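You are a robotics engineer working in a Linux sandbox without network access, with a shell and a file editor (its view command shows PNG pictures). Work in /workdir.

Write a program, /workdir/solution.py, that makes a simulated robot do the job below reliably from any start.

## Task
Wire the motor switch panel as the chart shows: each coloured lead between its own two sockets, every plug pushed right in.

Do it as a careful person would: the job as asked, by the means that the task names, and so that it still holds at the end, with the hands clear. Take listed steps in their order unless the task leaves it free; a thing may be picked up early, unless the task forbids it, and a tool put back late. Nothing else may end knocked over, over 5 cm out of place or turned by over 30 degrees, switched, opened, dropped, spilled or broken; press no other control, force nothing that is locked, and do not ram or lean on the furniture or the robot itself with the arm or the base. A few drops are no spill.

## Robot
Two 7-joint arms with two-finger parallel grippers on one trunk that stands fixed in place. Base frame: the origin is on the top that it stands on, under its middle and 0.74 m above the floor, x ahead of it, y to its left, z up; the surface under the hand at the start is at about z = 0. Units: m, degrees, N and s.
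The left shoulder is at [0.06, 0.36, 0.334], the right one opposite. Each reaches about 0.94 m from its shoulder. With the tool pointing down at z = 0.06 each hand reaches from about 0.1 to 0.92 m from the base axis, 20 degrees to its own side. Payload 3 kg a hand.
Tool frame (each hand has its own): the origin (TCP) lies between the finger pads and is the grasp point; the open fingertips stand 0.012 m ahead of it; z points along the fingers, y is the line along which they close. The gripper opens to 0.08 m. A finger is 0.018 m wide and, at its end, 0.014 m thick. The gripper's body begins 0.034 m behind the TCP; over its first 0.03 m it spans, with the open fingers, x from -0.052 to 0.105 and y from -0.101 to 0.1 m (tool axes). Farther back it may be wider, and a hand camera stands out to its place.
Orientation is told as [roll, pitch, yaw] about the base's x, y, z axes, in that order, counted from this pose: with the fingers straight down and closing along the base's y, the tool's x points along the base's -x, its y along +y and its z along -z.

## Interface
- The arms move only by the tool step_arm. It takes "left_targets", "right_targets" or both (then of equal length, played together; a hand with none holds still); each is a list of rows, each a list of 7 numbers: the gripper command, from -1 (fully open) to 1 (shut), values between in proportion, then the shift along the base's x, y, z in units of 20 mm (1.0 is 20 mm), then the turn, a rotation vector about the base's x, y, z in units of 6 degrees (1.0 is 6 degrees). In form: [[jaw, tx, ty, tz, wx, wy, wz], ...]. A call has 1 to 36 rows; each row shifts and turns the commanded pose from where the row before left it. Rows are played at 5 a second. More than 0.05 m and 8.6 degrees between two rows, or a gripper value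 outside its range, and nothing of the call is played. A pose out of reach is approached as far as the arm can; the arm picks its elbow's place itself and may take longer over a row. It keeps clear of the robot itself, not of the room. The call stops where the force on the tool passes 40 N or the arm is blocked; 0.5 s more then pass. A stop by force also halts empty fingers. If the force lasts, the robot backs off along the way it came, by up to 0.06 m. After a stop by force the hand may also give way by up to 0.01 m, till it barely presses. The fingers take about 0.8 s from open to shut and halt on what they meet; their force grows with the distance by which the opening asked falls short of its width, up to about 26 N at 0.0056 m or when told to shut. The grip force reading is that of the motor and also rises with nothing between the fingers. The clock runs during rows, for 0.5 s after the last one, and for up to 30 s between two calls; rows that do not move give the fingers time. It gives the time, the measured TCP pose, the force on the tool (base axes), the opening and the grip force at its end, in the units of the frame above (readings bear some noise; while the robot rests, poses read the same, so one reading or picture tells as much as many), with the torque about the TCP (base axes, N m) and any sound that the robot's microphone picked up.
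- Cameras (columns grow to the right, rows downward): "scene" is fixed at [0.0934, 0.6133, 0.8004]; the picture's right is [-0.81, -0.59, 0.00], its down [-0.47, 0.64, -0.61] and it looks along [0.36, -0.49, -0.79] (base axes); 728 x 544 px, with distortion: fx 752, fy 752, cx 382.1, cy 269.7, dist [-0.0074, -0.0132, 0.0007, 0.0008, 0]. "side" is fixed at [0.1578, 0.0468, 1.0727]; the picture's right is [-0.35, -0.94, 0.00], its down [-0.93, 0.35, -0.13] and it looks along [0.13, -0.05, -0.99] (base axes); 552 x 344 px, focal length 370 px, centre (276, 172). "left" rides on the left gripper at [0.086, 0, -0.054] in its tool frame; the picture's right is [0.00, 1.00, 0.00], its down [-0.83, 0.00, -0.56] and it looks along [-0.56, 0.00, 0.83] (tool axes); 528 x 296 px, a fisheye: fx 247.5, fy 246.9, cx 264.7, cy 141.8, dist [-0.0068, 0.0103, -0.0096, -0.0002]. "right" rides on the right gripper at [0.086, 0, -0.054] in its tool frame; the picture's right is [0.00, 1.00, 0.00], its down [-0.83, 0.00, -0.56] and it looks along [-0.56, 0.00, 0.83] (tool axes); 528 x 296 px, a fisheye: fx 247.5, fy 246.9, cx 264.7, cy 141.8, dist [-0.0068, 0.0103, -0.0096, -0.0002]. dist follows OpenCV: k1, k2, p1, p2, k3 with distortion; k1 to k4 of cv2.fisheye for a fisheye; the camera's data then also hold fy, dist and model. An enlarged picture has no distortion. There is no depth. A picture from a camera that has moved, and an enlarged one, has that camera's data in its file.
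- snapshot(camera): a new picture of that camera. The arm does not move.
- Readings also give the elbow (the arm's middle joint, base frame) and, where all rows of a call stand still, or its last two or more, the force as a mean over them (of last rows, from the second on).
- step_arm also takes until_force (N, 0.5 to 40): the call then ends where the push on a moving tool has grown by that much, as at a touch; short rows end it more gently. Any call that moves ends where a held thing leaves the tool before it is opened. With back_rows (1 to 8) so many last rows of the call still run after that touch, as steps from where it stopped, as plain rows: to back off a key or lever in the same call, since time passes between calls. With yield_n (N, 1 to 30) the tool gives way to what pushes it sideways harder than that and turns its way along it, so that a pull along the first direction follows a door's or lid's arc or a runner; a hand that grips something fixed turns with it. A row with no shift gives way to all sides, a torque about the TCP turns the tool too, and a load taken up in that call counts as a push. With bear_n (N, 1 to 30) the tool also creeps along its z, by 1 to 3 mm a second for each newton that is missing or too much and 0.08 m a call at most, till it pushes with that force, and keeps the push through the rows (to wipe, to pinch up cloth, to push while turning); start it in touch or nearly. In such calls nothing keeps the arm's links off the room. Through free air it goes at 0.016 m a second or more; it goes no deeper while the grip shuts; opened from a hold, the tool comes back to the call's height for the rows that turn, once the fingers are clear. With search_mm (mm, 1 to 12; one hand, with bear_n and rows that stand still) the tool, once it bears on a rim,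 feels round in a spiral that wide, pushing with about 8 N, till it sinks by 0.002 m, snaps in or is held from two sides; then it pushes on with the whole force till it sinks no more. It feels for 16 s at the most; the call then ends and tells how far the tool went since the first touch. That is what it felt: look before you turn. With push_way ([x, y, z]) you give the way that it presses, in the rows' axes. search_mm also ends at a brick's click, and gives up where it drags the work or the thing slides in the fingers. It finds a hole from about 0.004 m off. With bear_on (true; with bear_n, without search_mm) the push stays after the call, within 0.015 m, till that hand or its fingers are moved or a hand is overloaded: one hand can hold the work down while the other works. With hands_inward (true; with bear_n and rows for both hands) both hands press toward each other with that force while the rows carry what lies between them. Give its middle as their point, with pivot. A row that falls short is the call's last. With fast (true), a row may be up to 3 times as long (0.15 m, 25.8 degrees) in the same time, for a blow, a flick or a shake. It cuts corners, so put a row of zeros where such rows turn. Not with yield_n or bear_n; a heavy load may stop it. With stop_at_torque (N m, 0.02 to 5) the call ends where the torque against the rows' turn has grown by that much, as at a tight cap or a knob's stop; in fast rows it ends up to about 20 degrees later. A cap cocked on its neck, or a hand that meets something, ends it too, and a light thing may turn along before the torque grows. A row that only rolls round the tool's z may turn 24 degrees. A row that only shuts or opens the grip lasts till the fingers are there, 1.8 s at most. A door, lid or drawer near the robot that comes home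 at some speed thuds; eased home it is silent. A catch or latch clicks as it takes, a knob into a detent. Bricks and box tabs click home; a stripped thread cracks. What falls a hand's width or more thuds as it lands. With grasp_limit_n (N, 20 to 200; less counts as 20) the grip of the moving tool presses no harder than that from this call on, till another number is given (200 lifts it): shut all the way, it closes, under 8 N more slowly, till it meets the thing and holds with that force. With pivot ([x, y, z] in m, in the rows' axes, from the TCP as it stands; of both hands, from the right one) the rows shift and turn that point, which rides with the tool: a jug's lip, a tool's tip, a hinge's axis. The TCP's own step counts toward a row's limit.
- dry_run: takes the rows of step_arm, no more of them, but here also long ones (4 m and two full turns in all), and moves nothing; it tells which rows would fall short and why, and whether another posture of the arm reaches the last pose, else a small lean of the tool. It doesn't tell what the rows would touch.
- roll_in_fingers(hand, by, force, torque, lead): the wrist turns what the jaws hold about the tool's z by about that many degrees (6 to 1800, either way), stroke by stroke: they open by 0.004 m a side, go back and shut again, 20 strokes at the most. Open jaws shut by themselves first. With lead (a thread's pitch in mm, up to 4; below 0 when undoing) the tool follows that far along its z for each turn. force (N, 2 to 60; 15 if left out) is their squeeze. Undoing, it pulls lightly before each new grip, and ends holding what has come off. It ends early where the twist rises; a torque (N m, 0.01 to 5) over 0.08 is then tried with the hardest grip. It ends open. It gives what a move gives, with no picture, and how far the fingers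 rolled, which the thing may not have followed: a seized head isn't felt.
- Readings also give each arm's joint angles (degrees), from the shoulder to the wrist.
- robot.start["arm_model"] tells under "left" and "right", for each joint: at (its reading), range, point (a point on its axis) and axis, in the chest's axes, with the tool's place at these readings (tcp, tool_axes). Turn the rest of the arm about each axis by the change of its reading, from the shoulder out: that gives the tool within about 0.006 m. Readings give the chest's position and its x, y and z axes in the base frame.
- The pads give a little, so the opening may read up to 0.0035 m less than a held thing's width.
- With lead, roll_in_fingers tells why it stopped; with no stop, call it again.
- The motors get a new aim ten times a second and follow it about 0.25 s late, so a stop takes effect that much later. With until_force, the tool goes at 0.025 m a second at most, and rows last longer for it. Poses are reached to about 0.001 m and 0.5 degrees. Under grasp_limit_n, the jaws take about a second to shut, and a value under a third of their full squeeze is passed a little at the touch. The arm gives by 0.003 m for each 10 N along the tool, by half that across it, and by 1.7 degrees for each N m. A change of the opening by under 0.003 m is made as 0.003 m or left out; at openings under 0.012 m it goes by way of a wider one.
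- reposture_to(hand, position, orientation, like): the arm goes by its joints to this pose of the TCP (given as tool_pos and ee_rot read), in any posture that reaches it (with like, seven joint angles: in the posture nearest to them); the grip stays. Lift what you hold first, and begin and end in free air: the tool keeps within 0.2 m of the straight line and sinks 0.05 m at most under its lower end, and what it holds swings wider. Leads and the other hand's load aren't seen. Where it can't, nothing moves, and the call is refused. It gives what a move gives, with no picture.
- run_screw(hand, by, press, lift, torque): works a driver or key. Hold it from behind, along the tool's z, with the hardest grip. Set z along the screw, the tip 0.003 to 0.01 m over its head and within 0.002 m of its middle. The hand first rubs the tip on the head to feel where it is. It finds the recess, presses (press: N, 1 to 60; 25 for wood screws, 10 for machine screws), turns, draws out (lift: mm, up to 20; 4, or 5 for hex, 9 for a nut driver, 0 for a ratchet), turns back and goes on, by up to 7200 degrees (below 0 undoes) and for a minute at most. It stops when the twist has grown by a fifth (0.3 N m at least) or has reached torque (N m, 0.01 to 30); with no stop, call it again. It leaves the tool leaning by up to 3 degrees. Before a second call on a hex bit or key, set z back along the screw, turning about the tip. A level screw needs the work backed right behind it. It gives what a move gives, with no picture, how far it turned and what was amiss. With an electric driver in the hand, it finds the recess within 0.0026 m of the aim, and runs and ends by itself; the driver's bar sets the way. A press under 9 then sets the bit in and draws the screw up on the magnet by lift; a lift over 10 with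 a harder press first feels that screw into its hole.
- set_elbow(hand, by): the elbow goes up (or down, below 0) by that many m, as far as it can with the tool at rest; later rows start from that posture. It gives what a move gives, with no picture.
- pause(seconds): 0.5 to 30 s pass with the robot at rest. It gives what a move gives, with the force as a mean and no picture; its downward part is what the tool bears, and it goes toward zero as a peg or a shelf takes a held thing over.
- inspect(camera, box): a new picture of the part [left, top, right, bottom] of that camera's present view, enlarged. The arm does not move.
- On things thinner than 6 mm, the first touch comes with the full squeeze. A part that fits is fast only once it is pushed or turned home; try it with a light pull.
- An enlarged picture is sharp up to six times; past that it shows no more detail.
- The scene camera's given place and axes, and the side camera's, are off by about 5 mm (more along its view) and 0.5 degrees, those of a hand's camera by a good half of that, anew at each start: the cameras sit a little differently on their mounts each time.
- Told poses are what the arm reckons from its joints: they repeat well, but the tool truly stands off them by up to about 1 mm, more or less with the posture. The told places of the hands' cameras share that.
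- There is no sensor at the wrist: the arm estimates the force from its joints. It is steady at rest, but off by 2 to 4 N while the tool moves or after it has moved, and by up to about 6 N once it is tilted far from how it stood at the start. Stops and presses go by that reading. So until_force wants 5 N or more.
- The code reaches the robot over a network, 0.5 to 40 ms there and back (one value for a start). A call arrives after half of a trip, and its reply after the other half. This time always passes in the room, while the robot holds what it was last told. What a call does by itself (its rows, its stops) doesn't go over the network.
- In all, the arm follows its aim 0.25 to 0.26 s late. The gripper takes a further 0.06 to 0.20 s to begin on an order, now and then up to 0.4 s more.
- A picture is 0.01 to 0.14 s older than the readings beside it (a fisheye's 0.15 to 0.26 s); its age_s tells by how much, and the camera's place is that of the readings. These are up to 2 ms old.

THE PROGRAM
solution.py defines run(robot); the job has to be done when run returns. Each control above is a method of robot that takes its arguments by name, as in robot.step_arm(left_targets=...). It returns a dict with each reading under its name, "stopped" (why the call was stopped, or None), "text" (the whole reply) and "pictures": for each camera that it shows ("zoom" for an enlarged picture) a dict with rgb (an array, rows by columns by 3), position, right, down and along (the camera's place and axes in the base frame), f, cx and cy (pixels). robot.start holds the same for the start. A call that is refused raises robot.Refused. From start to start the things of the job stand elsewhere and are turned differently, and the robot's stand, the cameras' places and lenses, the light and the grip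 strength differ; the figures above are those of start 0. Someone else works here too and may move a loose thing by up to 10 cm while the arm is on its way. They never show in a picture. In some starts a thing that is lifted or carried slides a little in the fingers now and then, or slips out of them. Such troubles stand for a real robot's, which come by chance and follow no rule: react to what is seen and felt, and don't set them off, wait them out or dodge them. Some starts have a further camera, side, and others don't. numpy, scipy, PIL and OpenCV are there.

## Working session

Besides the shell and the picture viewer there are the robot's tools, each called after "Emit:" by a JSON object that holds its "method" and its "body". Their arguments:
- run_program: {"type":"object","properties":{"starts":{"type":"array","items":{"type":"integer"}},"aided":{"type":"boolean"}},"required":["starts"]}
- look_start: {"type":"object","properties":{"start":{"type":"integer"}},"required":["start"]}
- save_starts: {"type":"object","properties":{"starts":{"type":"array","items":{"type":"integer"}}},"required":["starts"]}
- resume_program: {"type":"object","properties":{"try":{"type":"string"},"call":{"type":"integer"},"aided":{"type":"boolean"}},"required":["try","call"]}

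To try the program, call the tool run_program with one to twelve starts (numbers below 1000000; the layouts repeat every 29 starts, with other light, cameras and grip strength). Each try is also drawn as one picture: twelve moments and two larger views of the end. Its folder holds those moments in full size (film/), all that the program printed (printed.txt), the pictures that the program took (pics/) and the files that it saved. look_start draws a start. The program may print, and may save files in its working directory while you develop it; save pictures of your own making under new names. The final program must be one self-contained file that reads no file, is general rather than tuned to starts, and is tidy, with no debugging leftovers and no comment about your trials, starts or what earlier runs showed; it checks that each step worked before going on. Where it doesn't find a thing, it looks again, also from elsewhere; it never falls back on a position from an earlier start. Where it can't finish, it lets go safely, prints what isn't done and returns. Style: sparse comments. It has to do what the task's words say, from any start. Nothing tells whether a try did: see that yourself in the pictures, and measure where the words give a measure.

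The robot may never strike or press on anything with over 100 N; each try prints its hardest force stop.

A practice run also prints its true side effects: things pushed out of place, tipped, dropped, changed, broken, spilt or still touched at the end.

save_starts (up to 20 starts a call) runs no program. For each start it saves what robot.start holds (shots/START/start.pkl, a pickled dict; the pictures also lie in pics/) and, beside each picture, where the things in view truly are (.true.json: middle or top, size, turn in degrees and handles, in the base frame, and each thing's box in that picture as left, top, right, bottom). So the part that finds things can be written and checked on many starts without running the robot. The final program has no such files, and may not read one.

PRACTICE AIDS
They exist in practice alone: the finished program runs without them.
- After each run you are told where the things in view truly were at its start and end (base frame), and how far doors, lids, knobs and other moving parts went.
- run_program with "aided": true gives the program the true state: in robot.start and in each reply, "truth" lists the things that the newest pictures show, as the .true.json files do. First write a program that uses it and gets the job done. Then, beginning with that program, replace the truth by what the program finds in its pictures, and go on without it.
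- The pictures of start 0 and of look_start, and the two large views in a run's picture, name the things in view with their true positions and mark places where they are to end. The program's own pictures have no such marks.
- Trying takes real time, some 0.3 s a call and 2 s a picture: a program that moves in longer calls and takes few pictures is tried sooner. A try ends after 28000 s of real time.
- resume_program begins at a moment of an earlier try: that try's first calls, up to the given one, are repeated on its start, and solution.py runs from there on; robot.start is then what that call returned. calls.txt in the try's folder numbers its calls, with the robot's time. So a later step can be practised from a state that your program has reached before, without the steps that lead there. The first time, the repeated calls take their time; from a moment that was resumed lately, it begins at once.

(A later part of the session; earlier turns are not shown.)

```bash
cd /workdir && ls src dev runs && wc -l src/*.py && cat src/a_head.py src/g_arms.py
```

```text
dev:
after.py
base.py
base2.py
build.sh
calls.py
dry.py
e1.py
e2.py
e3.py
e4.py
e5.py
e6.py
e7.py
enter.py
fitset.py
geo.py
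lay.py
ld.py
maps.py
masks.py
mkfitset.py
mont.py
opt.py
pv.py
q.sh
q6.py
raw.py
shim.py
story.py
sv.py
t_audit.py
t_cost.py
t_dbg.py
t_fit.py
t_fit2.py
t_near.py
t_plan.py
t_scores.py
t_survey.py
tr.py
x1.py
x2.py
x3.py
x4.py
x5.py
x6.py
x7.py
xs.py
zooms.py

runs:
003_start0
004_start0
005_start0
006_start0
007_start0
008_start0
009_start0
009_start16
009_start19
009_start24
009_start25
009_start26
009_start27
009_start28
009_start4
009_start5
009_start7
009_start8
010_start0
010_start4
011_start0
012_start0
012_start16
012_start4
012_start5
012_start7
013_start0
013_start1
013_start2
013_start4
013_start5
014_start0
015_start0
015_start1
015_start24
015_start4
015_start7
016_start0
017_start19
017_start26
017_start27
017_start4
017_start8
018_start0
018_start27
018_start4
018_start8
019_start0
019_start19
019_start27
019_start4
020_start0
020_start27
020_start4
020_start8
021_start1
021_start19
021_start27
021_start4
021_start8
022_start1
022_start25
022_start26
022_start27
022_start28
023_start29
023_start31
023_start32
023_start34
023_start35
023_start36
023_start38
023_start39
023_start40
023_start41

src:
a_head.py
b_calib.py
c_panel.py
d_chart.py
e_leads.py
f_survey.py
g_arms.py
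h_plan.py
i_job.py
  109 src/a_head.py
   30 src/b_calib.py
   87 src/c_panel.py
   45 src/d_chart.py
  159 src/e_leads.py
  152 src/f_survey.py
  151 src/g_arms.py
  280 src/h_plan.py
  379 src/i_job.py
 1392 total
"""Wires the motor switch panel: reads the chart, then plugs in one lead after another."""
from collections import Counter, namedtuple
from itertools import combinations, product

import cv2
import numpy as np
from scipy import ndimage
from scipy.spatial.transform import Rotation

SIDES = {"left": 1, "right": -1}
HANDS = tuple(SIDES)
COLOURS = ("red", "blue", "white", "yellow", "black", "green")
UP = np.array([0.0, 0.0, 1.0])

# Sockets from left to right, measured along the panel from its middle.
SOCKETS = np.array([261, 223, 159, 121, 57, 19, -45, -83, -121, -159, -223, -261]) / 1000
SOCKET_Z, RING = 0.050, 0.0075
PANEL_HALF = 0.315
PANEL_DEPTH = 0.11

# A plug along its axis, from its middle: pin tip, barrel front and rear, end of the cone.
TIP, FRONT, REAR, TAIL = 0.026, 0.010, -0.018, -0.026
BARREL = 0.006
LEG_GAP = 0.066

OPENING = 0.020
GRIP_AT, GRIP_Z = -0.009, 0.0132
CARRY_Z = 0.335
SHOULDER = np.array([0.06, 0.36, 0.334])
UPPER_ARM, FOREARM = 0.327, 0.393
CALL_ROWS = 36
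STIFFNESS = 2100
EASY_POSTURE = [0, -20, 0, 145, 0, 75, 0]
STANDOFF = 0.010
HELD_BOX = [200, 206, 328, 286]


class Trouble(Exception):
    """A step did not work out; the job goes on from a fresh look."""


def first(pair):
    return pair[0]


def other(hand):
    return HANDS[1 - HANDS.index(hand)]


def unit(angle):
    return np.array([np.cos(angle), np.sin(angle), 0.0])


def wrap(angle):
    return (angle + np.pi) % (2 * np.pi) - np.pi


def attitude(yaw=0.0, pitch=0.0, roll=0.0):
    """Tool axes as columns. A pitch below zero points the fingers forward."""
    return Rotation.from_euler("xyz", [roll, pitch, yaw]).as_matrix() @ np.diag([-1.0, 1.0, -1.0])


def lattice(*axes):
    return np.stack(np.meshgrid(*axes, indexing="ij"), -1)


def search(score, centre, span, steps, rounds=3):
    """Coarse-to-fine grid search for the best score; returns the parameters and that score."""
    centre, span, steps = np.array(centre, float), np.array(span, float), np.array(steps)
    for _ in range(rounds):
        grid = lattice(*[np.linspace(c - s, c + s, n) for c, s, n in zip(centre, span, steps)])
        grid = grid.reshape(-1, len(centre))
        values = np.concatenate([score(grid[i:i + 2000]) for i in range(0, len(grid), 2000)])
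        centre = grid[values.argmax()]
        span = 2 * span / np.maximum(steps - 1, 1)
        steps = np.minimum(steps, 7)
    return centre, values.max()


class View:
    """A picture with its camera."""

    def __init__(self, picture, shift=0.0, turn=(0.0, 0.0, 0.0)):
        self.rgb = picture["rgb"].astype(np.float32)
        self.origin = np.array(picture["position"], float) + shift
        self.axes = Rotation.from_rotvec(turn).apply([picture["right"], picture["down"], picture["along"]])
        self.focal = np.array([picture["f"], picture.get("fy", picture["f"])], float)
        self.centre = np.array([picture["cx"], picture["cy"]], float)
        self.fisheye = picture["dist"] if picture.get("model") == "fisheye" else None

    def project(self, points):
        q = ((points - self.origin) @ self.axes.T).astype(np.float32)
        if self.fisheye is None:
            scale = 1 / np.maximum(q[..., 2], 1e-4)
        else:
            radius = np.hypot(q[..., 0], q[..., 1]) + 1e-9
            angle = np.minimum(np.arctan2(radius, q[..., 2]), 1.3)
            scale = angle * (1 + angle ** 2 * np.polyval(self.fisheye[::-1], angle ** 2)) / radius
        return q[..., :2] * scale[..., None] * self.focal + self.centre

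    def sample(self, image, points, outside=0.0):
        """Values of an image of this view at points in space."""
        uv = self.project(points).astype(np.float32)
        flat = uv.reshape(-1, 2)
        padded = np.resize(flat, (len(flat) // 1000 + 1, 1000, 2))
        values = cv2.remap(image, padded, None, cv2.INTER_LINEAR, borderValue=(outside,) * 4)
        return values.reshape(-1, *image.shape[2:])[:len(flat)].reshape(*uv.shape[:-1], *image.shape[2:])


def wrist_places(hand, poses):
    """Distances of the wrist from the arm's own shoulder and from the other shoulder's axis, and its bend."""
    yaw, pitch = poses[..., 3], poses[..., 4]
    tool = -np.stack([np.sin(pitch) * np.cos(yaw), np.sin(pitch) * np.sin(yaw), np.cos(pitch)], -1)
    own, far = (poses[..., :3] - 0.207 * tool - SHOULDER * [1, side * SIDES[hand], 1] for side in (1, -1))
    along, across = (own * tool).sum(-1), np.linalg.norm(np.cross(own, tool), axis=-1) - 0.088
    spans = np.hypot(along, across)
    opening = np.arccos(np.clip((spans ** 2 + FOREARM ** 2 - UPPER_ARM ** 2) / (2 * spans * FOREARM), -1, 1))
    return spans, np.linalg.norm(far[..., :2], axis=-1), np.arctan2(across, along) - opening - 0.2


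def strain(hand, path):
    """Zero in the middle of the arm's reach, 3 at its limits, infinite past them."""
    poses = np.linspace(path[:-1], path[1:], 5)
    spans, gaps, bends = wrist_places(hand, poses)
    excess = max(0.0, (0.28 - spans.min()) / 0.055, (spans.max() - 0.65) / 0.05, (0.245 - gaps.min()) / 0.04)
    twist = np.maximum(0.42 - spans, 0) * (3 + 14 * np.maximum(np.abs(poses[..., 3]) - 0.5, 0))
    return 2 * excess ** 2 + twist.max() + 4 * max(0.0, 0.25 - bends.min()) if excess < 1.25 else np.inf


def eased(hand, pose):
    """The pose, leant just enough to be well within the arm's reach."""
    leant = pose + np.outer(np.outer(np.arange(0, 0.56, 0.05), [1, -1]), [0, 0, 0, 0, 1])
    leant = leant[np.abs(leant[:, 4]) <= max(0.36, abs(pose[4]))]
    spans, gaps, _ = wrist_places(hand, leant)
    return leant[np.argmin(np.maximum(np.abs(spans - 0.47), 0.22) + np.maximum(0.24 - gaps, 0))]


class Arms:
    """Moves the hands through poses (x, y, z, yaw, pitch) and takes their pictures."""

    def __init__(self, robot):
        self.robot, self.state, self.sounds = robot, robot.start, set()
        self.opening = dict.fromkeys(HANDS, 0.08)
        self.mount = dict.fromkeys(HANDS, np.zeros((2, 3)))
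        self.aim, self.aim_axes = dict.fromkeys(HANDS, np.zeros(5)), {}
        for hand in HANDS:
            self.take_up(hand)

    def frame(self, hand):
        roll, pitch, yaw = np.radians(self.state[hand + "_ee_rot"])
        return np.array(self.state[hand + "_tool_pos"]), attitude(yaw, pitch, roll)

    def width(self, hand):
        return self.state[hand + "_gripper_width"]

    def force(self, hand):
        return np.array(self.state[hand + "_force"])

    def lag(self, hand):
        """From where the hand is to where it is aimed."""
        return self.aim[hand][:3] - self.frame(hand)[0]

    def shifted(self, hand, shift):
        return self.aim[hand] + np.r_[shift, 0, 0]

    def take_up(self, hand):
        """Makes the measured pose the one that the next rows start from."""
        position, self.aim_axes[hand] = self.frame(hand)
        _, pitch, yaw = np.radians(self.state[hand + "_ee_rot"])
        self.aim[hand] = np.r_[position, self.aim[hand][3] + wrap(yaw - self.aim[hand][3]), pitch]

    def rows(self, paths, step, turn, settle=0, smooth=1):
        """Rows for step_arm. smooth spreads each change of speed, also at the end of a call, over that many rows."""
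        tracks = {}
        for hand, path in paths.items():
            poses, jaw = [self.aim[hand]], 1 - self.opening[hand] / 0.04
            for goal in path:
                change = goal - poses[-1]
                count = int(max(np.linalg.norm(change[:3]) / step, np.linalg.norm(change[3:]) / turn)) + 1
                poses += list(np.linspace(poses[-1], goal, count + 1)[1:])
            repeats = np.ones(len(poses), int)
            repeats[::CALL_ROWS + 1 - smooth] = repeats[-1] = smooth
            poses = np.lib.stride_tricks.sliding_window_view(np.repeat(poses, repeats, 0), smooth, 0).mean(-1)
            axes = [self.aim_axes[hand]] + [attitude(*pose[3:]) for pose in poses[1:]]
            spins = [Rotation.from_matrix(b @ a.T).as_rotvec(degrees=True) for a, b in zip(axes, axes[1:])]
            tracks[hand] = [np.r_[jaw, shift[:3] / 0.02, spin / 6].tolist()
                            for shift, spin in zip(np.diff(poses, axis=0), spins)], [jaw] + [0.0] * 6
        length = max(len(track) for track, _ in tracks.values()) + settle
        return {hand + "_targets": track + [rest] * (length - len(track)) for hand, (track, rest) in tracks.items()}

    def can_reach(self, paths):
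        try:
            return "every row is in reach" in self.robot.dry_run(**self.rows(paths, 0.2, 1.0))["text"]
        except self.robot.Refused:
            return False

    def order(self, control, **arguments):
        """Calls a control that moves the arms; returns why it was refused or cut short, or None."""
        try:
            self.state = control(**arguments)
        except self.robot.Refused as refusal:
            return str(refusal)
        self.sounds.update(sound for sound in ("snap", "pop") if sound in str(self.state.get("heard")))
        return self.state["stopped"] or ("out of reach" if "out of reach" in self.state["text"] else None)

    def play(self, paths, step=0.045, settle=0, smooth=1, **options):
        """Returns why the motion was stopped, or None."""
        rows = self.rows(paths, step, 0.11, settle, smooth)
        for start in range(0, max(map(len, rows.values())), CALL_ROWS):
            part = {key: track[start:start + CALL_ROWS] for key, track in rows.items()}
            stopped = self.order(self.robot.step_arm, **part, **options)
            if stopped:
                for hand in paths:
                    self.take_up(hand)
                return stopped
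        for hand, path in paths.items():
            if len(path):
                self.aim[hand], self.aim_axes[hand] = path[-1], attitude(*path[-1][3:])
        return None

    def move(self, paths, **options):
        """A motion that is to meet nothing on its way."""
        stopped = self.play(paths, **options)
        astray = {hand: path[-1:] for hand, path in paths.items()
                  if np.linalg.norm(self.lag(hand)) > 0.004 and np.linalg.norm(self.force(hand)) < 9}
        for hand in astray:
            self.take_up(hand)
        if astray:
            stopped = self.play(astray, settle=2)
        if stopped:
            raise Trouble(f"a motion was stopped: {stopped}")
        if max(np.linalg.norm(self.lag(hand)) for hand in paths) > 0.008:
            raise Trouble("a hand fell short")

    def is_twisted(self, hand):
        joints = self.state[hand + "_joint angles"]
        return max(abs(joints[2]), abs(joints[4])) > 45

    def reposture(self, hand, pose):
        """Goes to the pose in an easy posture; only in free air."""
        self.order(self.robot.reposture_to, hand=hand, position=pose[:3].tolist(),
                   orientation=np.degrees([0, pose[4], wrap(pose[3])]).tolist(), like=EASY_POSTURE)
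        self.aim[hand] = pose
        self.take_up(hand)

    def grip(self, hand, opening):
        self.opening[hand] = opening
        self.play({hand: []}, settle=1)

    def view(self, hand, box=None):
        if box is None:
            picture = self.robot.snapshot(camera=hand)["pictures"][hand]
        else:
            picture = self.robot.inspect(camera=hand, box=box)["pictures"]["zoom"]
        return View(picture, *self.mount[hand] @ self.frame(hand)[1].T)

    def fingers(self, hand):
        return finger_solids(*self.frame(hand), self.width(hand))
```

```bash
cd /workdir && cat src/h_plan.py
```

```text
# kind tells what is gripped: a loose "plug", the "cable", or a plug that is "seated" in the socket source.
# The rest of the lead lies to that side of it. The fingers come down run_in behind it and slide along it.
Hold = namedtuple("Hold", "kind pose side source run_in", defaults=(0, None, 0.0))
# A place in the panel's frame for what is gripped: before a socket, or on the table if socket is None.
Goal = namedtuple("Goal", "cost u v socket")
Move = namedtuple("Move", "hand colour hold goals grasp goal socket")

# The hand's pitch, how far it grips behind the usual place, and the cost of doing so.
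STANCES = ((0.0, 0.0, 0.0), (-0.13, 0.0, 0.4), (-0.25, 0.0, 0.8), (-0.25, 0.003, 1.8), (-0.32, 0.003, 3.0),
           (-0.3, 0.009, 2.0), (-0.42, 0.009, 3.0), (0.2, 0.0, 1.5), (0.38, 0.0, 2.5), (0.55, 0.0, 4.0))

# How a hanging lead is laid down: the hand's places (u, v toward the lead's side, z) from the goal's foot.
LAY_DOWN = ((0.05, 0.025, 0.23), (0.0, 0.0, 0.17), (-0.033, -0.007, 0.115), (-0.058, 0.0, 0.06))


def grasp_pose(plug, pitch, back=0.0):
    rise = GRIP_Z - BARREL + 0.007 * abs(pitch)
    return np.r_[plug[:3] + (GRIP_AT - back + rise * np.tan(pitch)) * unit(plug[3]) + rise * UP, plug[3], pitch]


def opening_for(skew):
    return OPENING - 2 * BARREL + (2 * BARREL + 0.018 * abs(np.sin(skew))) / np.cos(skew)


def approach_path(move):
    """Down to where the hand's camera looks closely at what is to be gripped."""
    x, y, _ = move.grasp[:3] - 0.01 * unit(move.grasp[3])
    return [eased(move.hand, np.array([x, y, z, move.grasp[3], max(move.grasp[4], 0)])) for z in (0.185, 0.105)]


def landing(hold, grasp):
    return grasp - np.r_[hold.run_in * unit(hold.pose[3]), 0, 0]


def likeness(move, miss):
    """Cost of repeating parts of a move that went wrong."""
    same_hand = move.hand == miss.hand
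    cost = 1.5 * (same_hand and move.socket is not None and move.socket == miss.socket)
    if np.linalg.norm(move.hold.pose[:3] - miss.hold.pose[:3]) < 0.01:
        cost += 1.5 + same_hand * (1 + (move.grasp[4] == miss.grasp[4])) + 3 * (move.hold.run_in == miss.hold.run_in)
    return cost


def aside(hand):
    return np.array([0.32, SIDES[hand] * 0.64, CARRY_Z, 0.0, 0.0])


class Planner:
    """Decides which lead to take next, by what, with which hand, and where to."""

    def __init__(self, panel, wiring):
        self.panel, self.wiring = panel, wiring
        self.order = sorted(COLOURS, key=lambda c: (not self.is_long(c), np.abs(self.span(c)).max()))
        self.filled = {}
        self.tries = Counter()
        self.misses = []
        # A cable keeps a kink behind the plug that it hung from, and lies down best if that one is taken again.
        self.hung_by = {}

    def free_sockets(self, colour):
        return [socket for socket in self.wiring[colour] if socket not in self.filled]

    def span(self, colour):
        return SOCKETS[self.wiring[colour]][::-1]

    def is_long(self, colour):
        return np.ptp(self.span(colour)) > 0.2

    def lane_cost(self, colour, v):
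        """How much a plug laid down at v would come to lie on other leads that are wired by then."""
        earlier = {socket: c for c in self.order[:self.order.index(colour)] for socket in self.wiring[c]}
        gaps = [1.0]
        for socket, wired in {**earlier, **self.filled}.items():
            low, high = (SOCKETS[socket],) * 2 if self.is_long(wired) else self.span(wired)
            gaps += [max(low - v, v - high)] * (wired != colour)
        return np.clip((0.06 - min(gaps)) / 0.035, 0, 1)

    def blockers(self, survey, colour):
        """Loose leads where this one is to be laid, or on top of it."""
        low, high = self.span(colour)
        zone = survey.zone((-0.17, 0), (low - 0.035, high + 0.035))
        if not self.is_long(colour):
            lanes = [v + side * LEG_GAP for v in (low, high) for side in (-1, 1)]
            lane = min(lanes, key=lambda v: self.lane_cost(colour, v) + 0.2 * (not low < v < high))
            zone |= survey.zone((-0.2, 0), (min(low, lane) - 0.025, max(high, lane) + 0.025))
        loose = [c for c in COLOURS if c != colour and len(self.free_sockets(c)) == 2 and self.tries[c, "park"] < 4]
        return [c for c in loose if (survey.loose_lead(c) & zone).sum() > 12 or survey.cover(c, colour) > 1.0]

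    def agenda(self, survey):
        """Leads that could be taken now, the best first, and whether each only has to be put out of the way."""
        todo = [c for c in self.order if self.free_sockets(c)]
        ready = [c for c in todo if len(self.free_sockets(c)) == 1]
        for i, colour in enumerate(todo):
            low, high = self.span(colour)
            waits = any(self.is_long(c) or (self.span(c)[0] < high and self.span(c)[1] > low) for c in todo[:i])
            if colour not in ready and not waits and not self.blockers(survey, colour):
                ready.append(colour)
        blockers = self.blockers(survey, todo[0])
        order = sorted(blockers, key=lambda b: sum(survey.cover(c, b) for c in blockers if c != b))
        return [(c, False) for c in ready] + [(c, True) for c in order] + [(c, False) for c in todo if c not in ready]

    def hand_is_clear(self, pose):
        """Whether the gripper's body stays off the table, the panel and the plugs in it."""
        u, v, z = self.panel.local(pose[:3] + HAND_BODY @ attitude(*pose[3:]).T).T
        height = np.where((u > -0.003) & (u < PANEL_DEPTH) & (np.abs(v) < 0.3), 0.085, 0.016)
        height[(u > 0.025) & (u < PANEL_DEPTH) & (v > 0.015) & (v < 0.18)] = 0.099
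        height[(u > 0.025) & (u < PANEL_DEPTH) & (v > -0.3) & (v < -0.19)] = 0.132
        for socket in self.filled:
            height[(u > -0.031) & (u < -0.003) & (np.abs(v - SOCKETS[socket]) < 0.01)] = 0.057
        return bool((z > height).all())

    def fingers_are_clear(self, pose, opening):
        """Whether the fingertips come down past the panel's board and the stiff ends of the leads in it."""
        beside = opening / 2 + np.arange(-0.002, 0.018, 0.003)
        tips = lattice([-0.01, 0, 0.01], np.r_[beside, -beside], [0.012]).reshape(-1, 3)
        u, v, z = self.panel.local(pose[:3] + tips @ attitude(*pose[3:]).T).T
        board = (u > -0.014) & (np.abs(v) < PANEL_HALF + 0.003) & (z < 0.016)
        leads = (u > -0.055) & (np.abs(v[:, None] - SOCKETS[list(self.filled)]) < 0.003).any(1)
        return not ((board | leads) & (u < PANEL_DEPTH)).any()

    def crowding(self, survey, colour, kind, pose):
        """Cost of the other things that lie where the fingers are to come down."""
        spots = lattice(GRIP_AT + np.linspace(-0.011, 0.011, 12), np.arange(-0.025, 0.026, 0.002)).reshape(-1, 2)
        points = pose[:3] + spots @ [unit(pose[3]), unit(pose[3] + np.pi / 2)]
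        beside = np.abs(spots[:, 1]) > (0.012 if kind == "plug" else 0.008)
        ink = [survey.at(survey.ink[c] * survey.lead(c), points) * (c != colour or beside) for c in COLOURS]
        return np.max(ink, 0).sum() / 4

    def clear_grasp(self, hold, pitch, back):
        """A grasp with room for the hand, or None. Near the panel the hand stays squarer to it than the plug."""
        skew = wrap(hold.pose[3] - self.panel.yaw)
        for slack in np.sign(skew) * np.arange(0, min(abs(skew) + 0.25, 0.85), 0.1):
            grasp = grasp_pose(hold.pose, pitch, back) - [0, 0, 0, slack, 0]
            if all(self.fingers_are_clear(pose, opening_for(slack)) and self.hand_is_clear(pose)
                   for pose in (grasp, landing(hold, grasp))):
                return grasp
        return None

    def carry_legs(self, move, grasp):
        """Lift, transfer and way down to the goal. A loose lead is lifted clear, touches down with its
        far plug and is drawn backwards, so that this plug comes to lie flat beside the held one."""
        def at(u, v, z):
            return eased(move.hand, self.panel.pose(u, v, z, grasp[4]))

        def above(z):
            back = np.clip(u0 + 0.05, 0, 0.03) * (abs(v0) < PANEL_HALF + 0.1) * min(z / 0.1, 1)
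            return eased(move.hand, np.r_[grasp[:2] - back * self.panel.inward[:2], max(z, grasp[2]), grasp[3:]])

        (u0, v0, _), (u1, v1, _) = self.panel.local(np.array([grasp[:3], move.goal[:3]]))
        last = [move.goal + [0, 0, 0.02 * (move.socket is None), 0, 0]]
        if self.is_long(move.colour) or (move.hold.kind == "plug" and len(self.free_sockets(move.colour)) == 1):
            us = np.linspace(min(u0, -0.065), min(u1, -0.065), 4)
            return [], [], [above(0.05)] + [at(u, v, 0.085) for u, v in zip(us, np.linspace(v0, v1, 4))] + last
        lay_down = [(u1 + u, v1 + v * move.hold.side, z) for u, v, z in LAY_DOWN]
        land, lane, _ = lay_down[0]
        lift = [above(0.06), above(0.13), above(0.2), at(max(u0, -0.07), v0, CARRY_Z)]
        transfer = [at(-0.03, v0, CARRY_Z)] * int(u0 > -0.03) + [at(-0.03, lane, CARRY_Z), at(land, lane, CARRY_Z)]
        return lift, transfer, [at(*place) for place in lay_down] + last

    def route(self, move):
        """The poses up to the grasp, and those after it."""
        return ([*approach_path(move), landing(move.hold, move.grasp), move.grasp],
                [*sum(self.carry_legs(move, move.grasp), []), move.goal])

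    def seated_hold(self, socket, depth=TIP - FRONT):
        return Hold("seated", self.panel.pose(depth - TIP, SOCKETS[socket], SOCKET_Z), source=socket)

    def plug_holds(self, survey, colour, plug):
        """Straight down on a plug, or, where it is hemmed in, down behind it or before it."""
        def crowding(run_in):
            return self.crowding(survey, colour, "plug", plug - np.r_[run_in * unit(plug[3]), 0, 0])

        run_ins = [min(lengths, key=lambda length: crowding(length) + 30 * abs(length))
                   for lengths in ((0.02, 0.035, 0.05), (-0.012, -0.024, -0.036))]
        return [(crowding(0), Hold("plug", plug))] + [
            (3 + 0.3 * crowding(0) + crowding(run_in), Hold("plug", plug, run_in=run_in)) for run_in in run_ins]

    def holds(self, survey, colour):
        """Places to take a lead by, each with its cost."""
        free = self.free_sockets(colour)
        found = [hold for plug in survey.plugs(colour)[:len(free)] for hold in self.plug_holds(survey, colour, plug)]
        if len(free) == 2 or self.is_long(colour):
            spots = [(9 + 2 * self.tries[colour, "cable"] + self.crowding(survey, colour, "cable", pose),
                      Hold("cable", pose)) for pose in survey.cable_spots(colour)]
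            found += sorted(spots, key=first)[:4]
        else:
            found += [(14, self.seated_hold(socket)) for socket in self.wiring[colour] if socket in self.filled]
        lead = self.panel.place(survey.grid[survey.loose_lead(colour)])
        for cost, hold in found:
            across = np.clip((lead - hold.pose[:3]) @ unit(hold.pose[3] + np.pi / 2), -0.04, 0.04).sum()
            side = self.hung_by.get(colour, 1) if hold.kind == "seated" else 1 if across > 0 else -1
            cost += 2 * (len(free) == 2 and side == -self.hung_by.get(colour, 0))
            yield cost, hold._replace(pose=np.r_[hold.pose[:3], wrap(hold.pose[3]), 0], side=side)

    def wiring_cost(self, colour, side, hand):
        """Cost of plugging a lead in with that hand, if it lay handy."""
        hold = Hold("plug", self.panel.pose(-0.07, self.span(colour).mean(), BARREL), side)
        return min(map(first, self.ways(colour, hold, self.socket_goals(colour, hold), [hand])), default=np.inf)

    def parking_goals(self, survey, colour, side):
        """Free places beside the panel for a whole lead, from where it can be wired later."""
        free = np.maximum(survey.bare, ndimage.binary_dilation(survey.loose_lead(colour), iterations=3))
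        wiring = {hand: min(self.wiring_cost(colour, s, hand) + 2 * (s != side) for s in (-1, 1)) for hand in HANDS}
        goals, efforts = [], []
        for u, v, sign in product((-0.1, -0.04, 0.02, 0.08), np.arange(0.38, 0.66, 0.03), (-1, 1)):
            vs = (sign * v - side * 0.045, sign * v + side * 0.1)
            if 0.36 < np.abs(vs).min() and np.abs(vs).max() < survey.VS[-1]:
                litter = 1 - free[survey.zone((u - 0.18, u + 0.04), vs)].mean()
                path = [self.panel.pose(u - 0.04, sign * v, z) for z in (BARREL, 0.2)]
                efforts.append({hand: strain(hand, path) for hand in HANDS})
                later = min(min(wiring[hand] + efforts[-1][hand] for hand in HANDS), 12)
                goals.append(Goal(300 * litter + 2 * abs(u + 0.04) + later, u, sign * v, None))
        best = {goals[i] for hand, sign in product(HANDS, (-1, 1))
                for i in np.argsort([g.cost + e[hand] + 99 * (sign * g.v < 0) for g, e in zip(goals, efforts)])[:2]
                if goals[i].cost + efforts[i][hand] < 30}
        return sorted(best)

    def resting_goals(self, survey, colour, hold):
        """Places on the table. The long lead, and a lead with one plug in, are only drawn back from the panel."""
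        u0, v0, _ = self.panel.local(hold.pose[:3])
        seated = [SOCKETS[socket] for socket in self.wiring[colour] if socket in self.filled]
        if self.is_long(colour):
            return [Goal(0, min(u0 - 0.04, -0.13) if u0 > -0.17 else -0.11, v0, None)]
        if hold.kind == "seated" or not seated:
            if (colour, hold.side) not in survey.parking:
                survey.parking[colour, hold.side] = self.parking_goals(survey, colour, hold.side)
            return [goal._replace(cost=goal.cost + abs(goal.v - v0)) for goal in survey.parking[colour, hold.side]]
        goals = [Goal(self.crowding(survey, colour, "plug", self.panel.pose(u, v, BARREL)) / 2
                      + 15 * abs(v - v0) + 2 * self.lane_cost(colour, v), u, v, None)
                 for u, v in product((-0.072, -0.09), seated[0] + np.array([-0.07, -0.05, 0.05, 0.07]))]
        return sorted(goals, key=lambda goal: goal.cost)[:3]

    def socket_goals(self, colour, hold):
        v0 = self.panel.local(hold.pose[:3])[1]
        sockets = [s for s in self.wiring[colour] if s not in self.filled or s == hold.source]
        goals = []
        for socket in sockets:
            crossed = hold.side * (SOCKETS[sockets].mean() - SOCKETS[socket]) < 0
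            if len(sockets) == 1:
                cost = 0
            elif self.is_long(colour):
                cost = 20 * crossed + 25 * abs(SOCKETS[socket] - v0) * (abs(SOCKETS[socket] - v0) < 0.2)
            else:
                cost = 1.5 * crossed + 20 * self.lane_cost(colour, SOCKETS[socket] + hold.side * LEG_GAP)
            cost += 3 * self.tries[socket, "seated"]
            goals.append(Goal(cost, -TIP - STANDOFF, SOCKETS[socket], socket))
        return goals

    def ways(self, colour, hold, goals, hands=HANDS):
        """Moves from this hold to one of the goals that leave room for the hand, each with its cost."""
        for pitch, back, extra in STANCES:
            grasp = self.clear_grasp(hold, pitch, back)
            if grasp is None:
                continue
            extra += 5 * abs(grasp[3] - hold.pose[3])
            extra += not self.hand_is_clear(grasp + np.r_[0.004 * self.panel.inward, 0, 0])
            grasp[3] = wrap(grasp[3])
            for cost, u, v, socket in goals:
                if socket is None:
                    goal = end = grasp_pose(self.panel.pose(u, v, BARREL + 0.001), pitch, back)
                else:
                    goal = grasp_pose(self.panel.pose(u, v, SOCKET_Z - 0.008 + 0.022 * pitch), pitch, back)
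                    end = grasp_pose(self.panel.pose(0.005 - FRONT, v, SOCKET_Z), pitch, back)
                if (socket is not None and back > 0.005) or not self.hand_is_clear(end):
                    continue
                for hand, turns in product(hands, {0, -int(np.sign(grasp[3])) * int(abs(grasp[3]) > 1.5)}):
                    move = Move(hand, colour, hold, goals, grasp + [0, 0, 0, 2 * np.pi * turns, 0], goal, socket)
                    effort = strain(hand, sum(self.route(move), []) + [end]) + abs(turns)
                    effort += max(0.0, -SIDES[hand] * grasp[1], -SIDES[hand] * goal[1])
                    yield cost + extra + effort + sum(likeness(move, miss) for miss in self.misses), move

    def moves(self, survey, colour, park):
        """Ways to get on with this lead, each with its cost."""
        for base, hold in self.holds(survey, colour):
            goals = [] if park or hold.kind == "cable" else self.socket_goals(colour, hold)
            detour = 0 if park else 5 + 4 * self.tries[colour, "park"]
            goals += [goal._replace(cost=goal.cost + detour) for goal in self.resting_goals(survey, colour, hold)]
            yield from ((base + cost, move) for cost, move in self.ways(colour, hold, goals))
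```

```bash
cd /workdir && cat src/i_job.py
```

```text
class Job:
    def __init__(self, robot):
        self.arms = Arms(robot)
        self.panel, self.planner = None, None
        self.table, self.proud = {}, {}
        self.move, self.carrying = None, None

    def calibrate(self):
        arms, best = self.arms, dict.fromkeys(HANDS, (0.0,))
        for x, pitch in ((0.37, 0.25), (0.40, 0.55), (0.34, 0.0)):
            arms.play({hand: [np.array([x, side * 0.24, 0.27, 0, pitch])] for hand, side in SIDES.items()}, settle=2)
            for hand in HANDS:
                view = arms.view(hand)
                *error, quality = mount_error(view, *arms.frame(hand))
                best[hand] = max(best[hand], (quality, error), key=first)
                self.table[hand] = table_colour(view)
            if min(map(first, best.values())) > 0.5:
                arms.mount = {hand: np.array(best[hand][1]) for hand in HANDS}
                return
        raise Trouble("the hand cameras could not be calibrated")

    def locate_panel(self):
        views = []
        for x, y in ((0.35, 0.0), (0.35, 0.14), (0.35, -0.14), (0.42, 0.0)):
            self.arms.play({hand: [eased(hand, np.array([x, y + side * 0.19, 0.17, 0, -0.14]))]
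                            for hand, side in SIDES.items()}, settle=2)
            views += [self.arms.view(hand) for hand in HANDS]
            self.panel = find_panel(views)
            if self.panel:
                return
        raise Trouble("the panel's sockets were not found")

    def locate_chart(self):
        self.arms.opening = dict.fromkeys(HANDS, OPENING)
        for hand, u, v, z in (("right", -0.02, -0.06, 0.27), ("left", -0.02, 0.08, 0.27), ("right", 0.0, -0.2, 0.3),
                              ("left", 0.0, 0.2, 0.3), ("right", -0.08, 0.0, 0.32)):
            self.arms.play({hand: [self.panel.pose(u, v, z, -0.55)], other(hand): [aside(other(hand))]}, settle=2)
            wiring = read_chart(self.arms.view(hand), self.panel)
            if wiring:
                self.planner = Planner(self.panel, wiring)
                return
        raise Trouble("the chart could not be read")

    def look(self, hands, solids):
        hidden = solids + [solid for hand in hands for solid in self.arms.fingers(hand)]
        return Survey(self.panel, [self.arms.view(hand) for hand in hands], hidden)

    def unwind(self, hand):
        """Gets an arm that is stuck at the end of its joints up into free air and into an easy posture."""
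        arms = self.arms
        for pitch in (0.3, 0.0, -0.3):
            u, v, z = self.panel.local(arms.aim[hand][:3])
            if z < 0.27:
                arms.play({hand: [np.r_[self.panel.place([min(u, -0.07), v, 0.3]), arms.aim[hand][3], pitch]]})
        if arms.aim[hand][2] > 0.17 and arms.is_twisted(hand):
            arms.reposture(hand, np.array([0.36, SIDES[hand] * 0.3, 0.35, 0.0, 0.0]))

    def rise_to(self, poses):
        """Takes both hands straight up out of the leads, then to these poses."""
        arms, paths = self.arms, {}
        for hand, pose in poses.items():
            heights = [z for z in (0.09, 0.15) if z > arms.aim[hand][2] + 0.01]
            paths[hand] = [eased(hand, arms.shifted(hand, (z - arms.aim[hand][2]) * UP)) for z in heights] + [pose]
        try:
            arms.move(paths, settle=2)
        except Trouble:
            for hand in HANDS:
                self.unwind(hand)
            arms.move({hand: [pose] for hand, pose in poses.items()}, settle=2)

    def survey(self, attempt):
        """Looks down on the whole table with both hands; later attempts stand elsewhere."""
        du, spread, z = ((0, 0.25, 0.30), (0.07, 0.36, 0.30), (-0.02, 0.17, 0.34))[attempt % 3]
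        u = max(-0.07, 0.35 - self.panel.origin[0]) + du
        self.rise_to({hand: self.panel.pose(u, side * spread, z, 0.42) for hand, side in SIDES.items()})
        survey = self.look(HANDS, board_solids(self.panel) + housing_solids(self.panel, self.planner.filled))
        for hand in filter(self.arms.is_twisted, HANDS):
            self.arms.reposture(hand, self.arms.aim[hand])
        return survey

    def audit(self):
        """Sees from close above which plugs are in their sockets, and which of them stand proud."""
        arms, panel, planner = self.arms, self.panel, self.planner
        self.rise_to({hand: panel.pose(0.03, side * 0.17, 0.2, 0.42) for hand, side in SIDES.items()})
        survey, self.proud = self.look(HANDS, []), {}
        for hand, view, maps in zip(HANDS, survey.views, survey.maps):
            depths = {}
            for colour, socket in ((c, s) for c in COLOURS for s in planner.wiring[c] if SIDES[hand] * SOCKETS[s] > 0):
                plug, score = find_seated_plug(view, maps[colour], panel, SOCKETS[socket])
                planner.filled.pop(socket, None)
                if score > 0.4:
                    planner.filled[socket] = colour
                    corner = np.clip(view.project(plug[:3]) - [48, 30], 0, np.array(view.rgb.shape[1::-1]) - [96, 72])
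                    zoom = arms.view(hand, np.r_[corner, corner + [96, 72]].astype(int).tolist())
                    depths[socket] = panel.local(fit_seated_plug(zoom, plug)[:3])[0] + TIP
                NOTE('seat', socket=socket, score=score, rough=plug, depth=depths.get(socket))
            self.proud.update(shortfalls(depths))
        arms.sounds.clear()

    def first_in_reach(self, options):
        """The cheapest of these moves that the arms can do, or None."""
        graspable, refusals = {}, 0
        for cost, move in sorted((option for option in options if option[0] < np.inf), key=first):
            to_grasp, to_goal = self.planner.route(move)
            idle, key = {other(move.hand): [aside(other(move.hand))]}, (move.hand, *to_grasp[-2])
            if graspable.get(key) is False:
                continue
            if self.arms.can_reach({move.hand: to_grasp + to_goal, **idle}):
                NOTE('plan', colour=move.colour, park=move.socket is None, hand=move.hand, plug=move.hold.pose, grasp=move.grasp, goal=move.goal, socket=move.socket, kind=move.hold.kind, side=move.hold.side, cost=cost, run_in=move.hold.run_in)
                return move
            if key not in graspable:
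                graspable[key] = self.arms.can_reach({move.hand: to_grasp + to_goal[:4], **idle})
            refusals += 1
            if refusals > 100:
                break
        return None

    def choose(self, survey, attempt):
        """The next move. Other leads get their turn once attempts keep failing."""
        for colour, park in self.planner.agenda(survey)[:1 + attempt // 2]:
            move = self.first_in_reach(self.planner.moves(survey, colour, park))
            if move:
                return move
        raise Trouble("no lead is in sight and in reach")

    def approach(self, move):
        self.move = move
        self.arms.move({move.hand: approach_path(move), other(move.hand): [aside(other(move.hand))]}, settle=2)

    def look_closer(self, move):
        """The move again, planned from right above what is to be gripped."""
        near, known = self.look([move.hand], housing_solids(self.panel, self.planner.filled)), move.hold.pose
        poses = near.plugs(move.colour) if move.hold.kind == "plug" else near.cable_spots(move.colour)
        poses = [p for p in poses if np.linalg.norm(p[:2] - known[:2]) < 0.02 and abs(wrap(p[3] - known[3])) < 0.6]
        if not poses:
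            raise Trouble(f"the {move.colour} lead is no longer where it was")
        hold = move.hold._replace(pose=min(poses, key=lambda p: np.linalg.norm(p[:2] - known[:2])))
        ways = self.planner.ways(move.colour, hold, move.goals, [move.hand])
        better = self.first_in_reach(way for way in ways if abs(way[1].grasp[3] - move.grasp[3]) < 2)
        if not better:
            raise Trouble(f"there is no room for the hand at the {move.colour} lead")
        return better

    def pick(self, move):
        """Takes hold of the lead; returns the plug's middle and direction in tool axes."""
        arms, hand, grasp = self.arms, move.hand, move.grasp
        arms.opening[hand] = opening_for(wrap(grasp[3] - move.hold.pose[3]))
        down = landing(move.hold, grasp)
        arms.move({hand: [eased(hand, down + [0, 0, z, 0, 0]) for z in (0.07, 0.048)]}, step=0.025)
        down += np.r_[arms.lag(hand), 0, 0]
        arms.play({hand: [down + [0, 0, 0.015, 0, 0], down]}, step=0.005, until_force=10)
        if move.hold.run_in and arms.frame(hand)[0][2] < grasp[2] + 0.003:
            slide = move.hold.run_in * unit(move.hold.pose[3]) + 0.001 * UP
            arms.play({hand: [arms.shifted(hand, 0.001 * UP), arms.shifted(hand, slide)]}, step=0.005, until_force=10)
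        miss = arms.frame(hand)[0] - grasp[:3]
        if miss[2] > 0.003 or np.linalg.norm(miss[:2]) > 0.005:
            raise Trouble(f"the fingers met something beside the {move.colour} lead")
        arms.grip(hand, 0.0)
        self.check_grip(move)
        position, axes = arms.frame(hand)
        return [1, 0, 1] * (np.array([move.hold.pose[:3] - position, unit(grasp[3])]) @ axes)

    def check_grip(self, move):
        low, high = (0.0015, 0.008) if move.hold.kind == "cable" else (0.009, 0.013)
        if not low < self.arms.width(move.hand) < high:
            raise Trouble(f"the {move.colour} lead is not between the pads")

    def push(self, hand, distance, **options):
        """Aims the hand that far toward the panel from where it is; the arm's give turns the excess into force."""
        shift = (distance - self.arms.lag(hand) @ self.panel.inward) * self.panel.inward
        self.arms.play({hand: [self.arms.shifted(hand, shift)]}, step=0.004, **options)

    def line_up(self, move, held):
        """Measures plug and ring in one picture and brings the pin before the hole; returns its tip in tool axes."""
        arms, panel, hand = self.arms, self.panel, move.hand
        view = arms.view(hand, HELD_BOX)
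        position, axes = arms.frame(hand)
        direction = axes @ held[1]
        plug, quality = fit_held_plug(view, np.r_[position + axes @ held[0], np.arctan2(direction[1], direction[0]),
                                                  np.arcsin(direction[2])])
        ring, clarity = fit_ring(view, goldness(view, self.table[hand]), panel, SOCKETS[move.socket])
        NOTE('fit', hand=hand, colour=move.colour, socket=move.socket, plug=plug, quality=quality, ring=ring, clarity=clarity, held=held, frame=(position, axes))
        tip = (plug[:3] + TIP * plug_axis(plug) - position) @ axes

        def pose(depth, pitch):
            return np.r_[ring + depth * panel.inward - attitude(panel.yaw, pitch) @ tip, panel.yaw, pitch]

        level = arms.aim[hand][4] + plug[4]
        pitches = [p for p in level + np.linspace(-0.06, 0.06, 9) if self.planner.hand_is_clear(pose(TIP - FRONT, p))]
        if quality < 0.2 or clarity < 0.08 or not pitches:
            raise Trouble(f"the {move.colour} plug cannot be lined up with its socket")
        arms.move({hand: [pose(-0.004, min(pitches, key=lambda p: abs(p - level)))]}, step=0.01, settle=1)
        position, axes = arms.frame(hand)
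        error = ring - position - axes @ tip
        error -= (error @ panel.inward) * panel.inward
        if np.linalg.norm(error) > 0.0004:
            arms.move({hand: [arms.shifted(hand, error)]})
        return tip

    def push_home(self, move, tip):
        """Pushes the pin in, feeling for the hole if need be; returns whether the plug snapped home."""
        arms, hand = self.arms, move.hand

        def depth():
            position, axes = arms.frame(hand)
            return self.panel.local(position + axes @ tip)[0]

        arms.sounds.discard("snap")
        self.push(hand, 0.011 - depth(), settle=1, until_force=13)
        NOTE('enter', depth=depth())
        if depth() < 0.005:
            arms.play({hand: []}, settle=5, bear_n=14, search_mm=5, push_way=self.panel.inward.tolist())
            NOTE('search', depth=depth())
        for force in (21, 25, 34):
            if depth() < 0.005 or "snap" in arms.sounds:
                break
            if force == 25 and depth() > 0.008:
                # A plug that is askew in the grip jams; let go, it lines up with its socket.
                self.push(hand, -0.0005)
                arms.grip(hand, OPENING)
                arms.grip(hand, 0.0)
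                self.check_grip(move)
            self.push(hand, max(TIP - FRONT - depth(), 0) + force / STIFFNESS, settle=1, until_force=33)
            NOTE('push', depth=depth(), snapped="snap" in arms.sounds)
        home = "snap" in arms.sounds
        self.push(hand, -0.0005 if home else -0.008 - depth())
        return home

    def insert(self, move, held):
        for _ in range(2):
            self.check_grip(move)
            if self.push_home(move, self.line_up(move, held)):
                self.planner.filled[move.socket] = move.colour
                return
            self.arms.move({move.hand: [move.goal]}, step=0.01, settle=2)
        raise Trouble(f"the {move.colour} plug did not go home")

    def let_go(self, hand):
        self.carrying = None
        self.arms.grip(hand, max(self.arms.opening[hand], OPENING))
        self.arms.play({hand: [self.arms.shifted(hand, 0.035 * UP)]}, step=0.018)

    def touch_down(self, hand, pose):
        if self.arms.play({hand: [pose]}, step=0.005, until_force=6):
            self.arms.play({hand: [self.arms.shifted(hand, 0.003 * UP)]})

    def hoist(self, move, lift, transfer):
        """Carries a hanging lead, with gentle changes of speed and a rest so that it does not swing."""
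        arms, hand = self.arms, move.hand
        if move.hold.kind == "plug":
            self.planner.hung_by[move.colour] = move.hold.side
        arms.move({hand: lift}, step=0.04, smooth=5)
        self.check_grip(move)
        if arms.is_twisted(hand):
            arms.reposture(hand, lift[-1])
            arms.play({hand: []}, settle=20)
        arms.move({hand: transfer}, step=0.04, settle=10, smooth=5)
        self.check_grip(move)

    def carry_out(self, move):
        arms, planner, hand = self.arms, self.planner, move.hand
        self.approach(move)
        if move.hold.kind != "seated":
            move = self.move = self.look_closer(move)
        held = self.pick(move)
        self.carrying = hand
        planner.tries[move.colour, move.hold.kind] += 1
        planner.tries[move.colour, "park"] += move.socket is None
        if move.hold.kind == "seated":
            planner.tries[move.hold.source, "seated"] += 1
            del planner.filled[move.hold.source]
            self.push(hand, -0.035)
            self.check_grip(move)
            arms.sounds.clear()
        lift, transfer, last = planner.carry_legs(move, arms.aim[hand])
        if lift:
            self.hoist(move, lift, transfer)
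        arms.move({hand: last}, step=0.025, settle=0 if move.socket is None else 2)
        if move.socket is None:
            self.check_grip(move)
            self.touch_down(hand, move.goal)
        else:
            self.insert(move, held)
        self.let_go(hand)

    def press_again(self, socket):
        """Grips a plug that stands proud and pushes it the rest of the way."""
        planner, gap = self.planner, self.proud[socket]
        planner.tries[socket, "press"] += 1
        hold = planner.seated_hold(socket, TIP - FRONT - gap)
        move = self.first_in_reach(planner.ways(planner.filled[socket], hold, [Goal(0, -TIP, SOCKETS[socket], socket)]))
        if not move:
            raise Trouble(f"the {planner.filled[socket]} plug that stands proud is out of reach")
        self.approach(move)
        self.pick(move)
        self.push(move.hand, gap + 26 / STIFFNESS, settle=2, until_force=36)
        self.push(move.hand, -0.0005)
        self.let_go(move.hand)

    def set_down(self, hand):
        """Lowers what is carried onto the table in front of the panel; returns whether there was a way."""
        arms = self.arms
        u, v, z = self.panel.local(arms.aim[hand][:3])
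        for spot in product((min(u, -0.11), -0.075), (v, v - 0.06, v + 0.06, 0.0)):
            path = [eased(hand, self.panel.pose(*at, arms.aim[hand][4]))
                    for at in ((spot[0], v, z), (*spot, max(z, 0.085)), (*spot, 0.05))]
            if arms.can_reach({hand: path}):
                arms.play({hand: path}, step=0.025)
                self.touch_down(hand, arms.shifted(hand, -0.032 * UP))
                return True
        return False

    def recover(self):
        """Sets down whatever is carried and opens the hands."""
        arms, hand = self.arms, self.carrying
        if hand and arms.width(hand) > 0.0015 and not self.set_down(hand) and arms.aim[hand][2] > 0.1:
            self.unwind(hand)
            self.set_down(hand)
        for hand in HANDS:
            if arms.opening[hand] == 0:
                self.let_go(hand)

    def is_wired(self):
        return len(self.planner.filled) == len(SOCKETS)

    def advance(self, failures):
        """Does the next step; returns whether there is nothing left to do."""
        if self.is_wired() or failures % 3 == 2 or "pop" in self.arms.sounds:
            self.audit()
            for socket in self.proud:
                if self.planner.tries[socket, "press"] < 3:
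                    self.press_again(socket)
                    return False
            if self.is_wired():
                return True
        self.carry_out(self.choose(self.survey(failures), failures))
        return False

    def work(self):
        self.calibrate()
        self.locate_panel()
        self.locate_chart()
        failures = 0
        for _ in range(90):
            self.move = None
            try:
                if self.advance(failures):
                    return
                failures = 0
            except Trouble as trouble:
                print("Trying again:", trouble)
                NOTE('trouble', text=str(trouble))
                self.planner.misses += [self.move] if self.move else []
                self.recover()
                failures += 1
                if failures > 11:
                    break
        raise Trouble("too many attempts failed")

    def withdraw(self):
        for hand in HANDS:
            self.arms.play({hand: [self.arms.shifted(hand, max(0.3 - self.arms.aim[hand][2], 0) * UP)]})

    def left_undone(self):
        if self.planner is None:
            return ["no lead is wired"]
        return ([f"the {colour} lead is not wired" for colour in COLOURS if self.planner.free_sockets(colour)]
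                + [f"a {self.planner.filled.get(socket)} plug may not be right in" for socket in self.proud])


def run(robot):
    job = Job(robot)
    try:
        job.work()
    except Trouble as trouble:
        print("Giving up:", trouble)
    job.withdraw()
    undone = job.left_undone()
    print("Not done: " + "; ".join(undone) if undone else "All six leads are wired and every plug is right in.")
```

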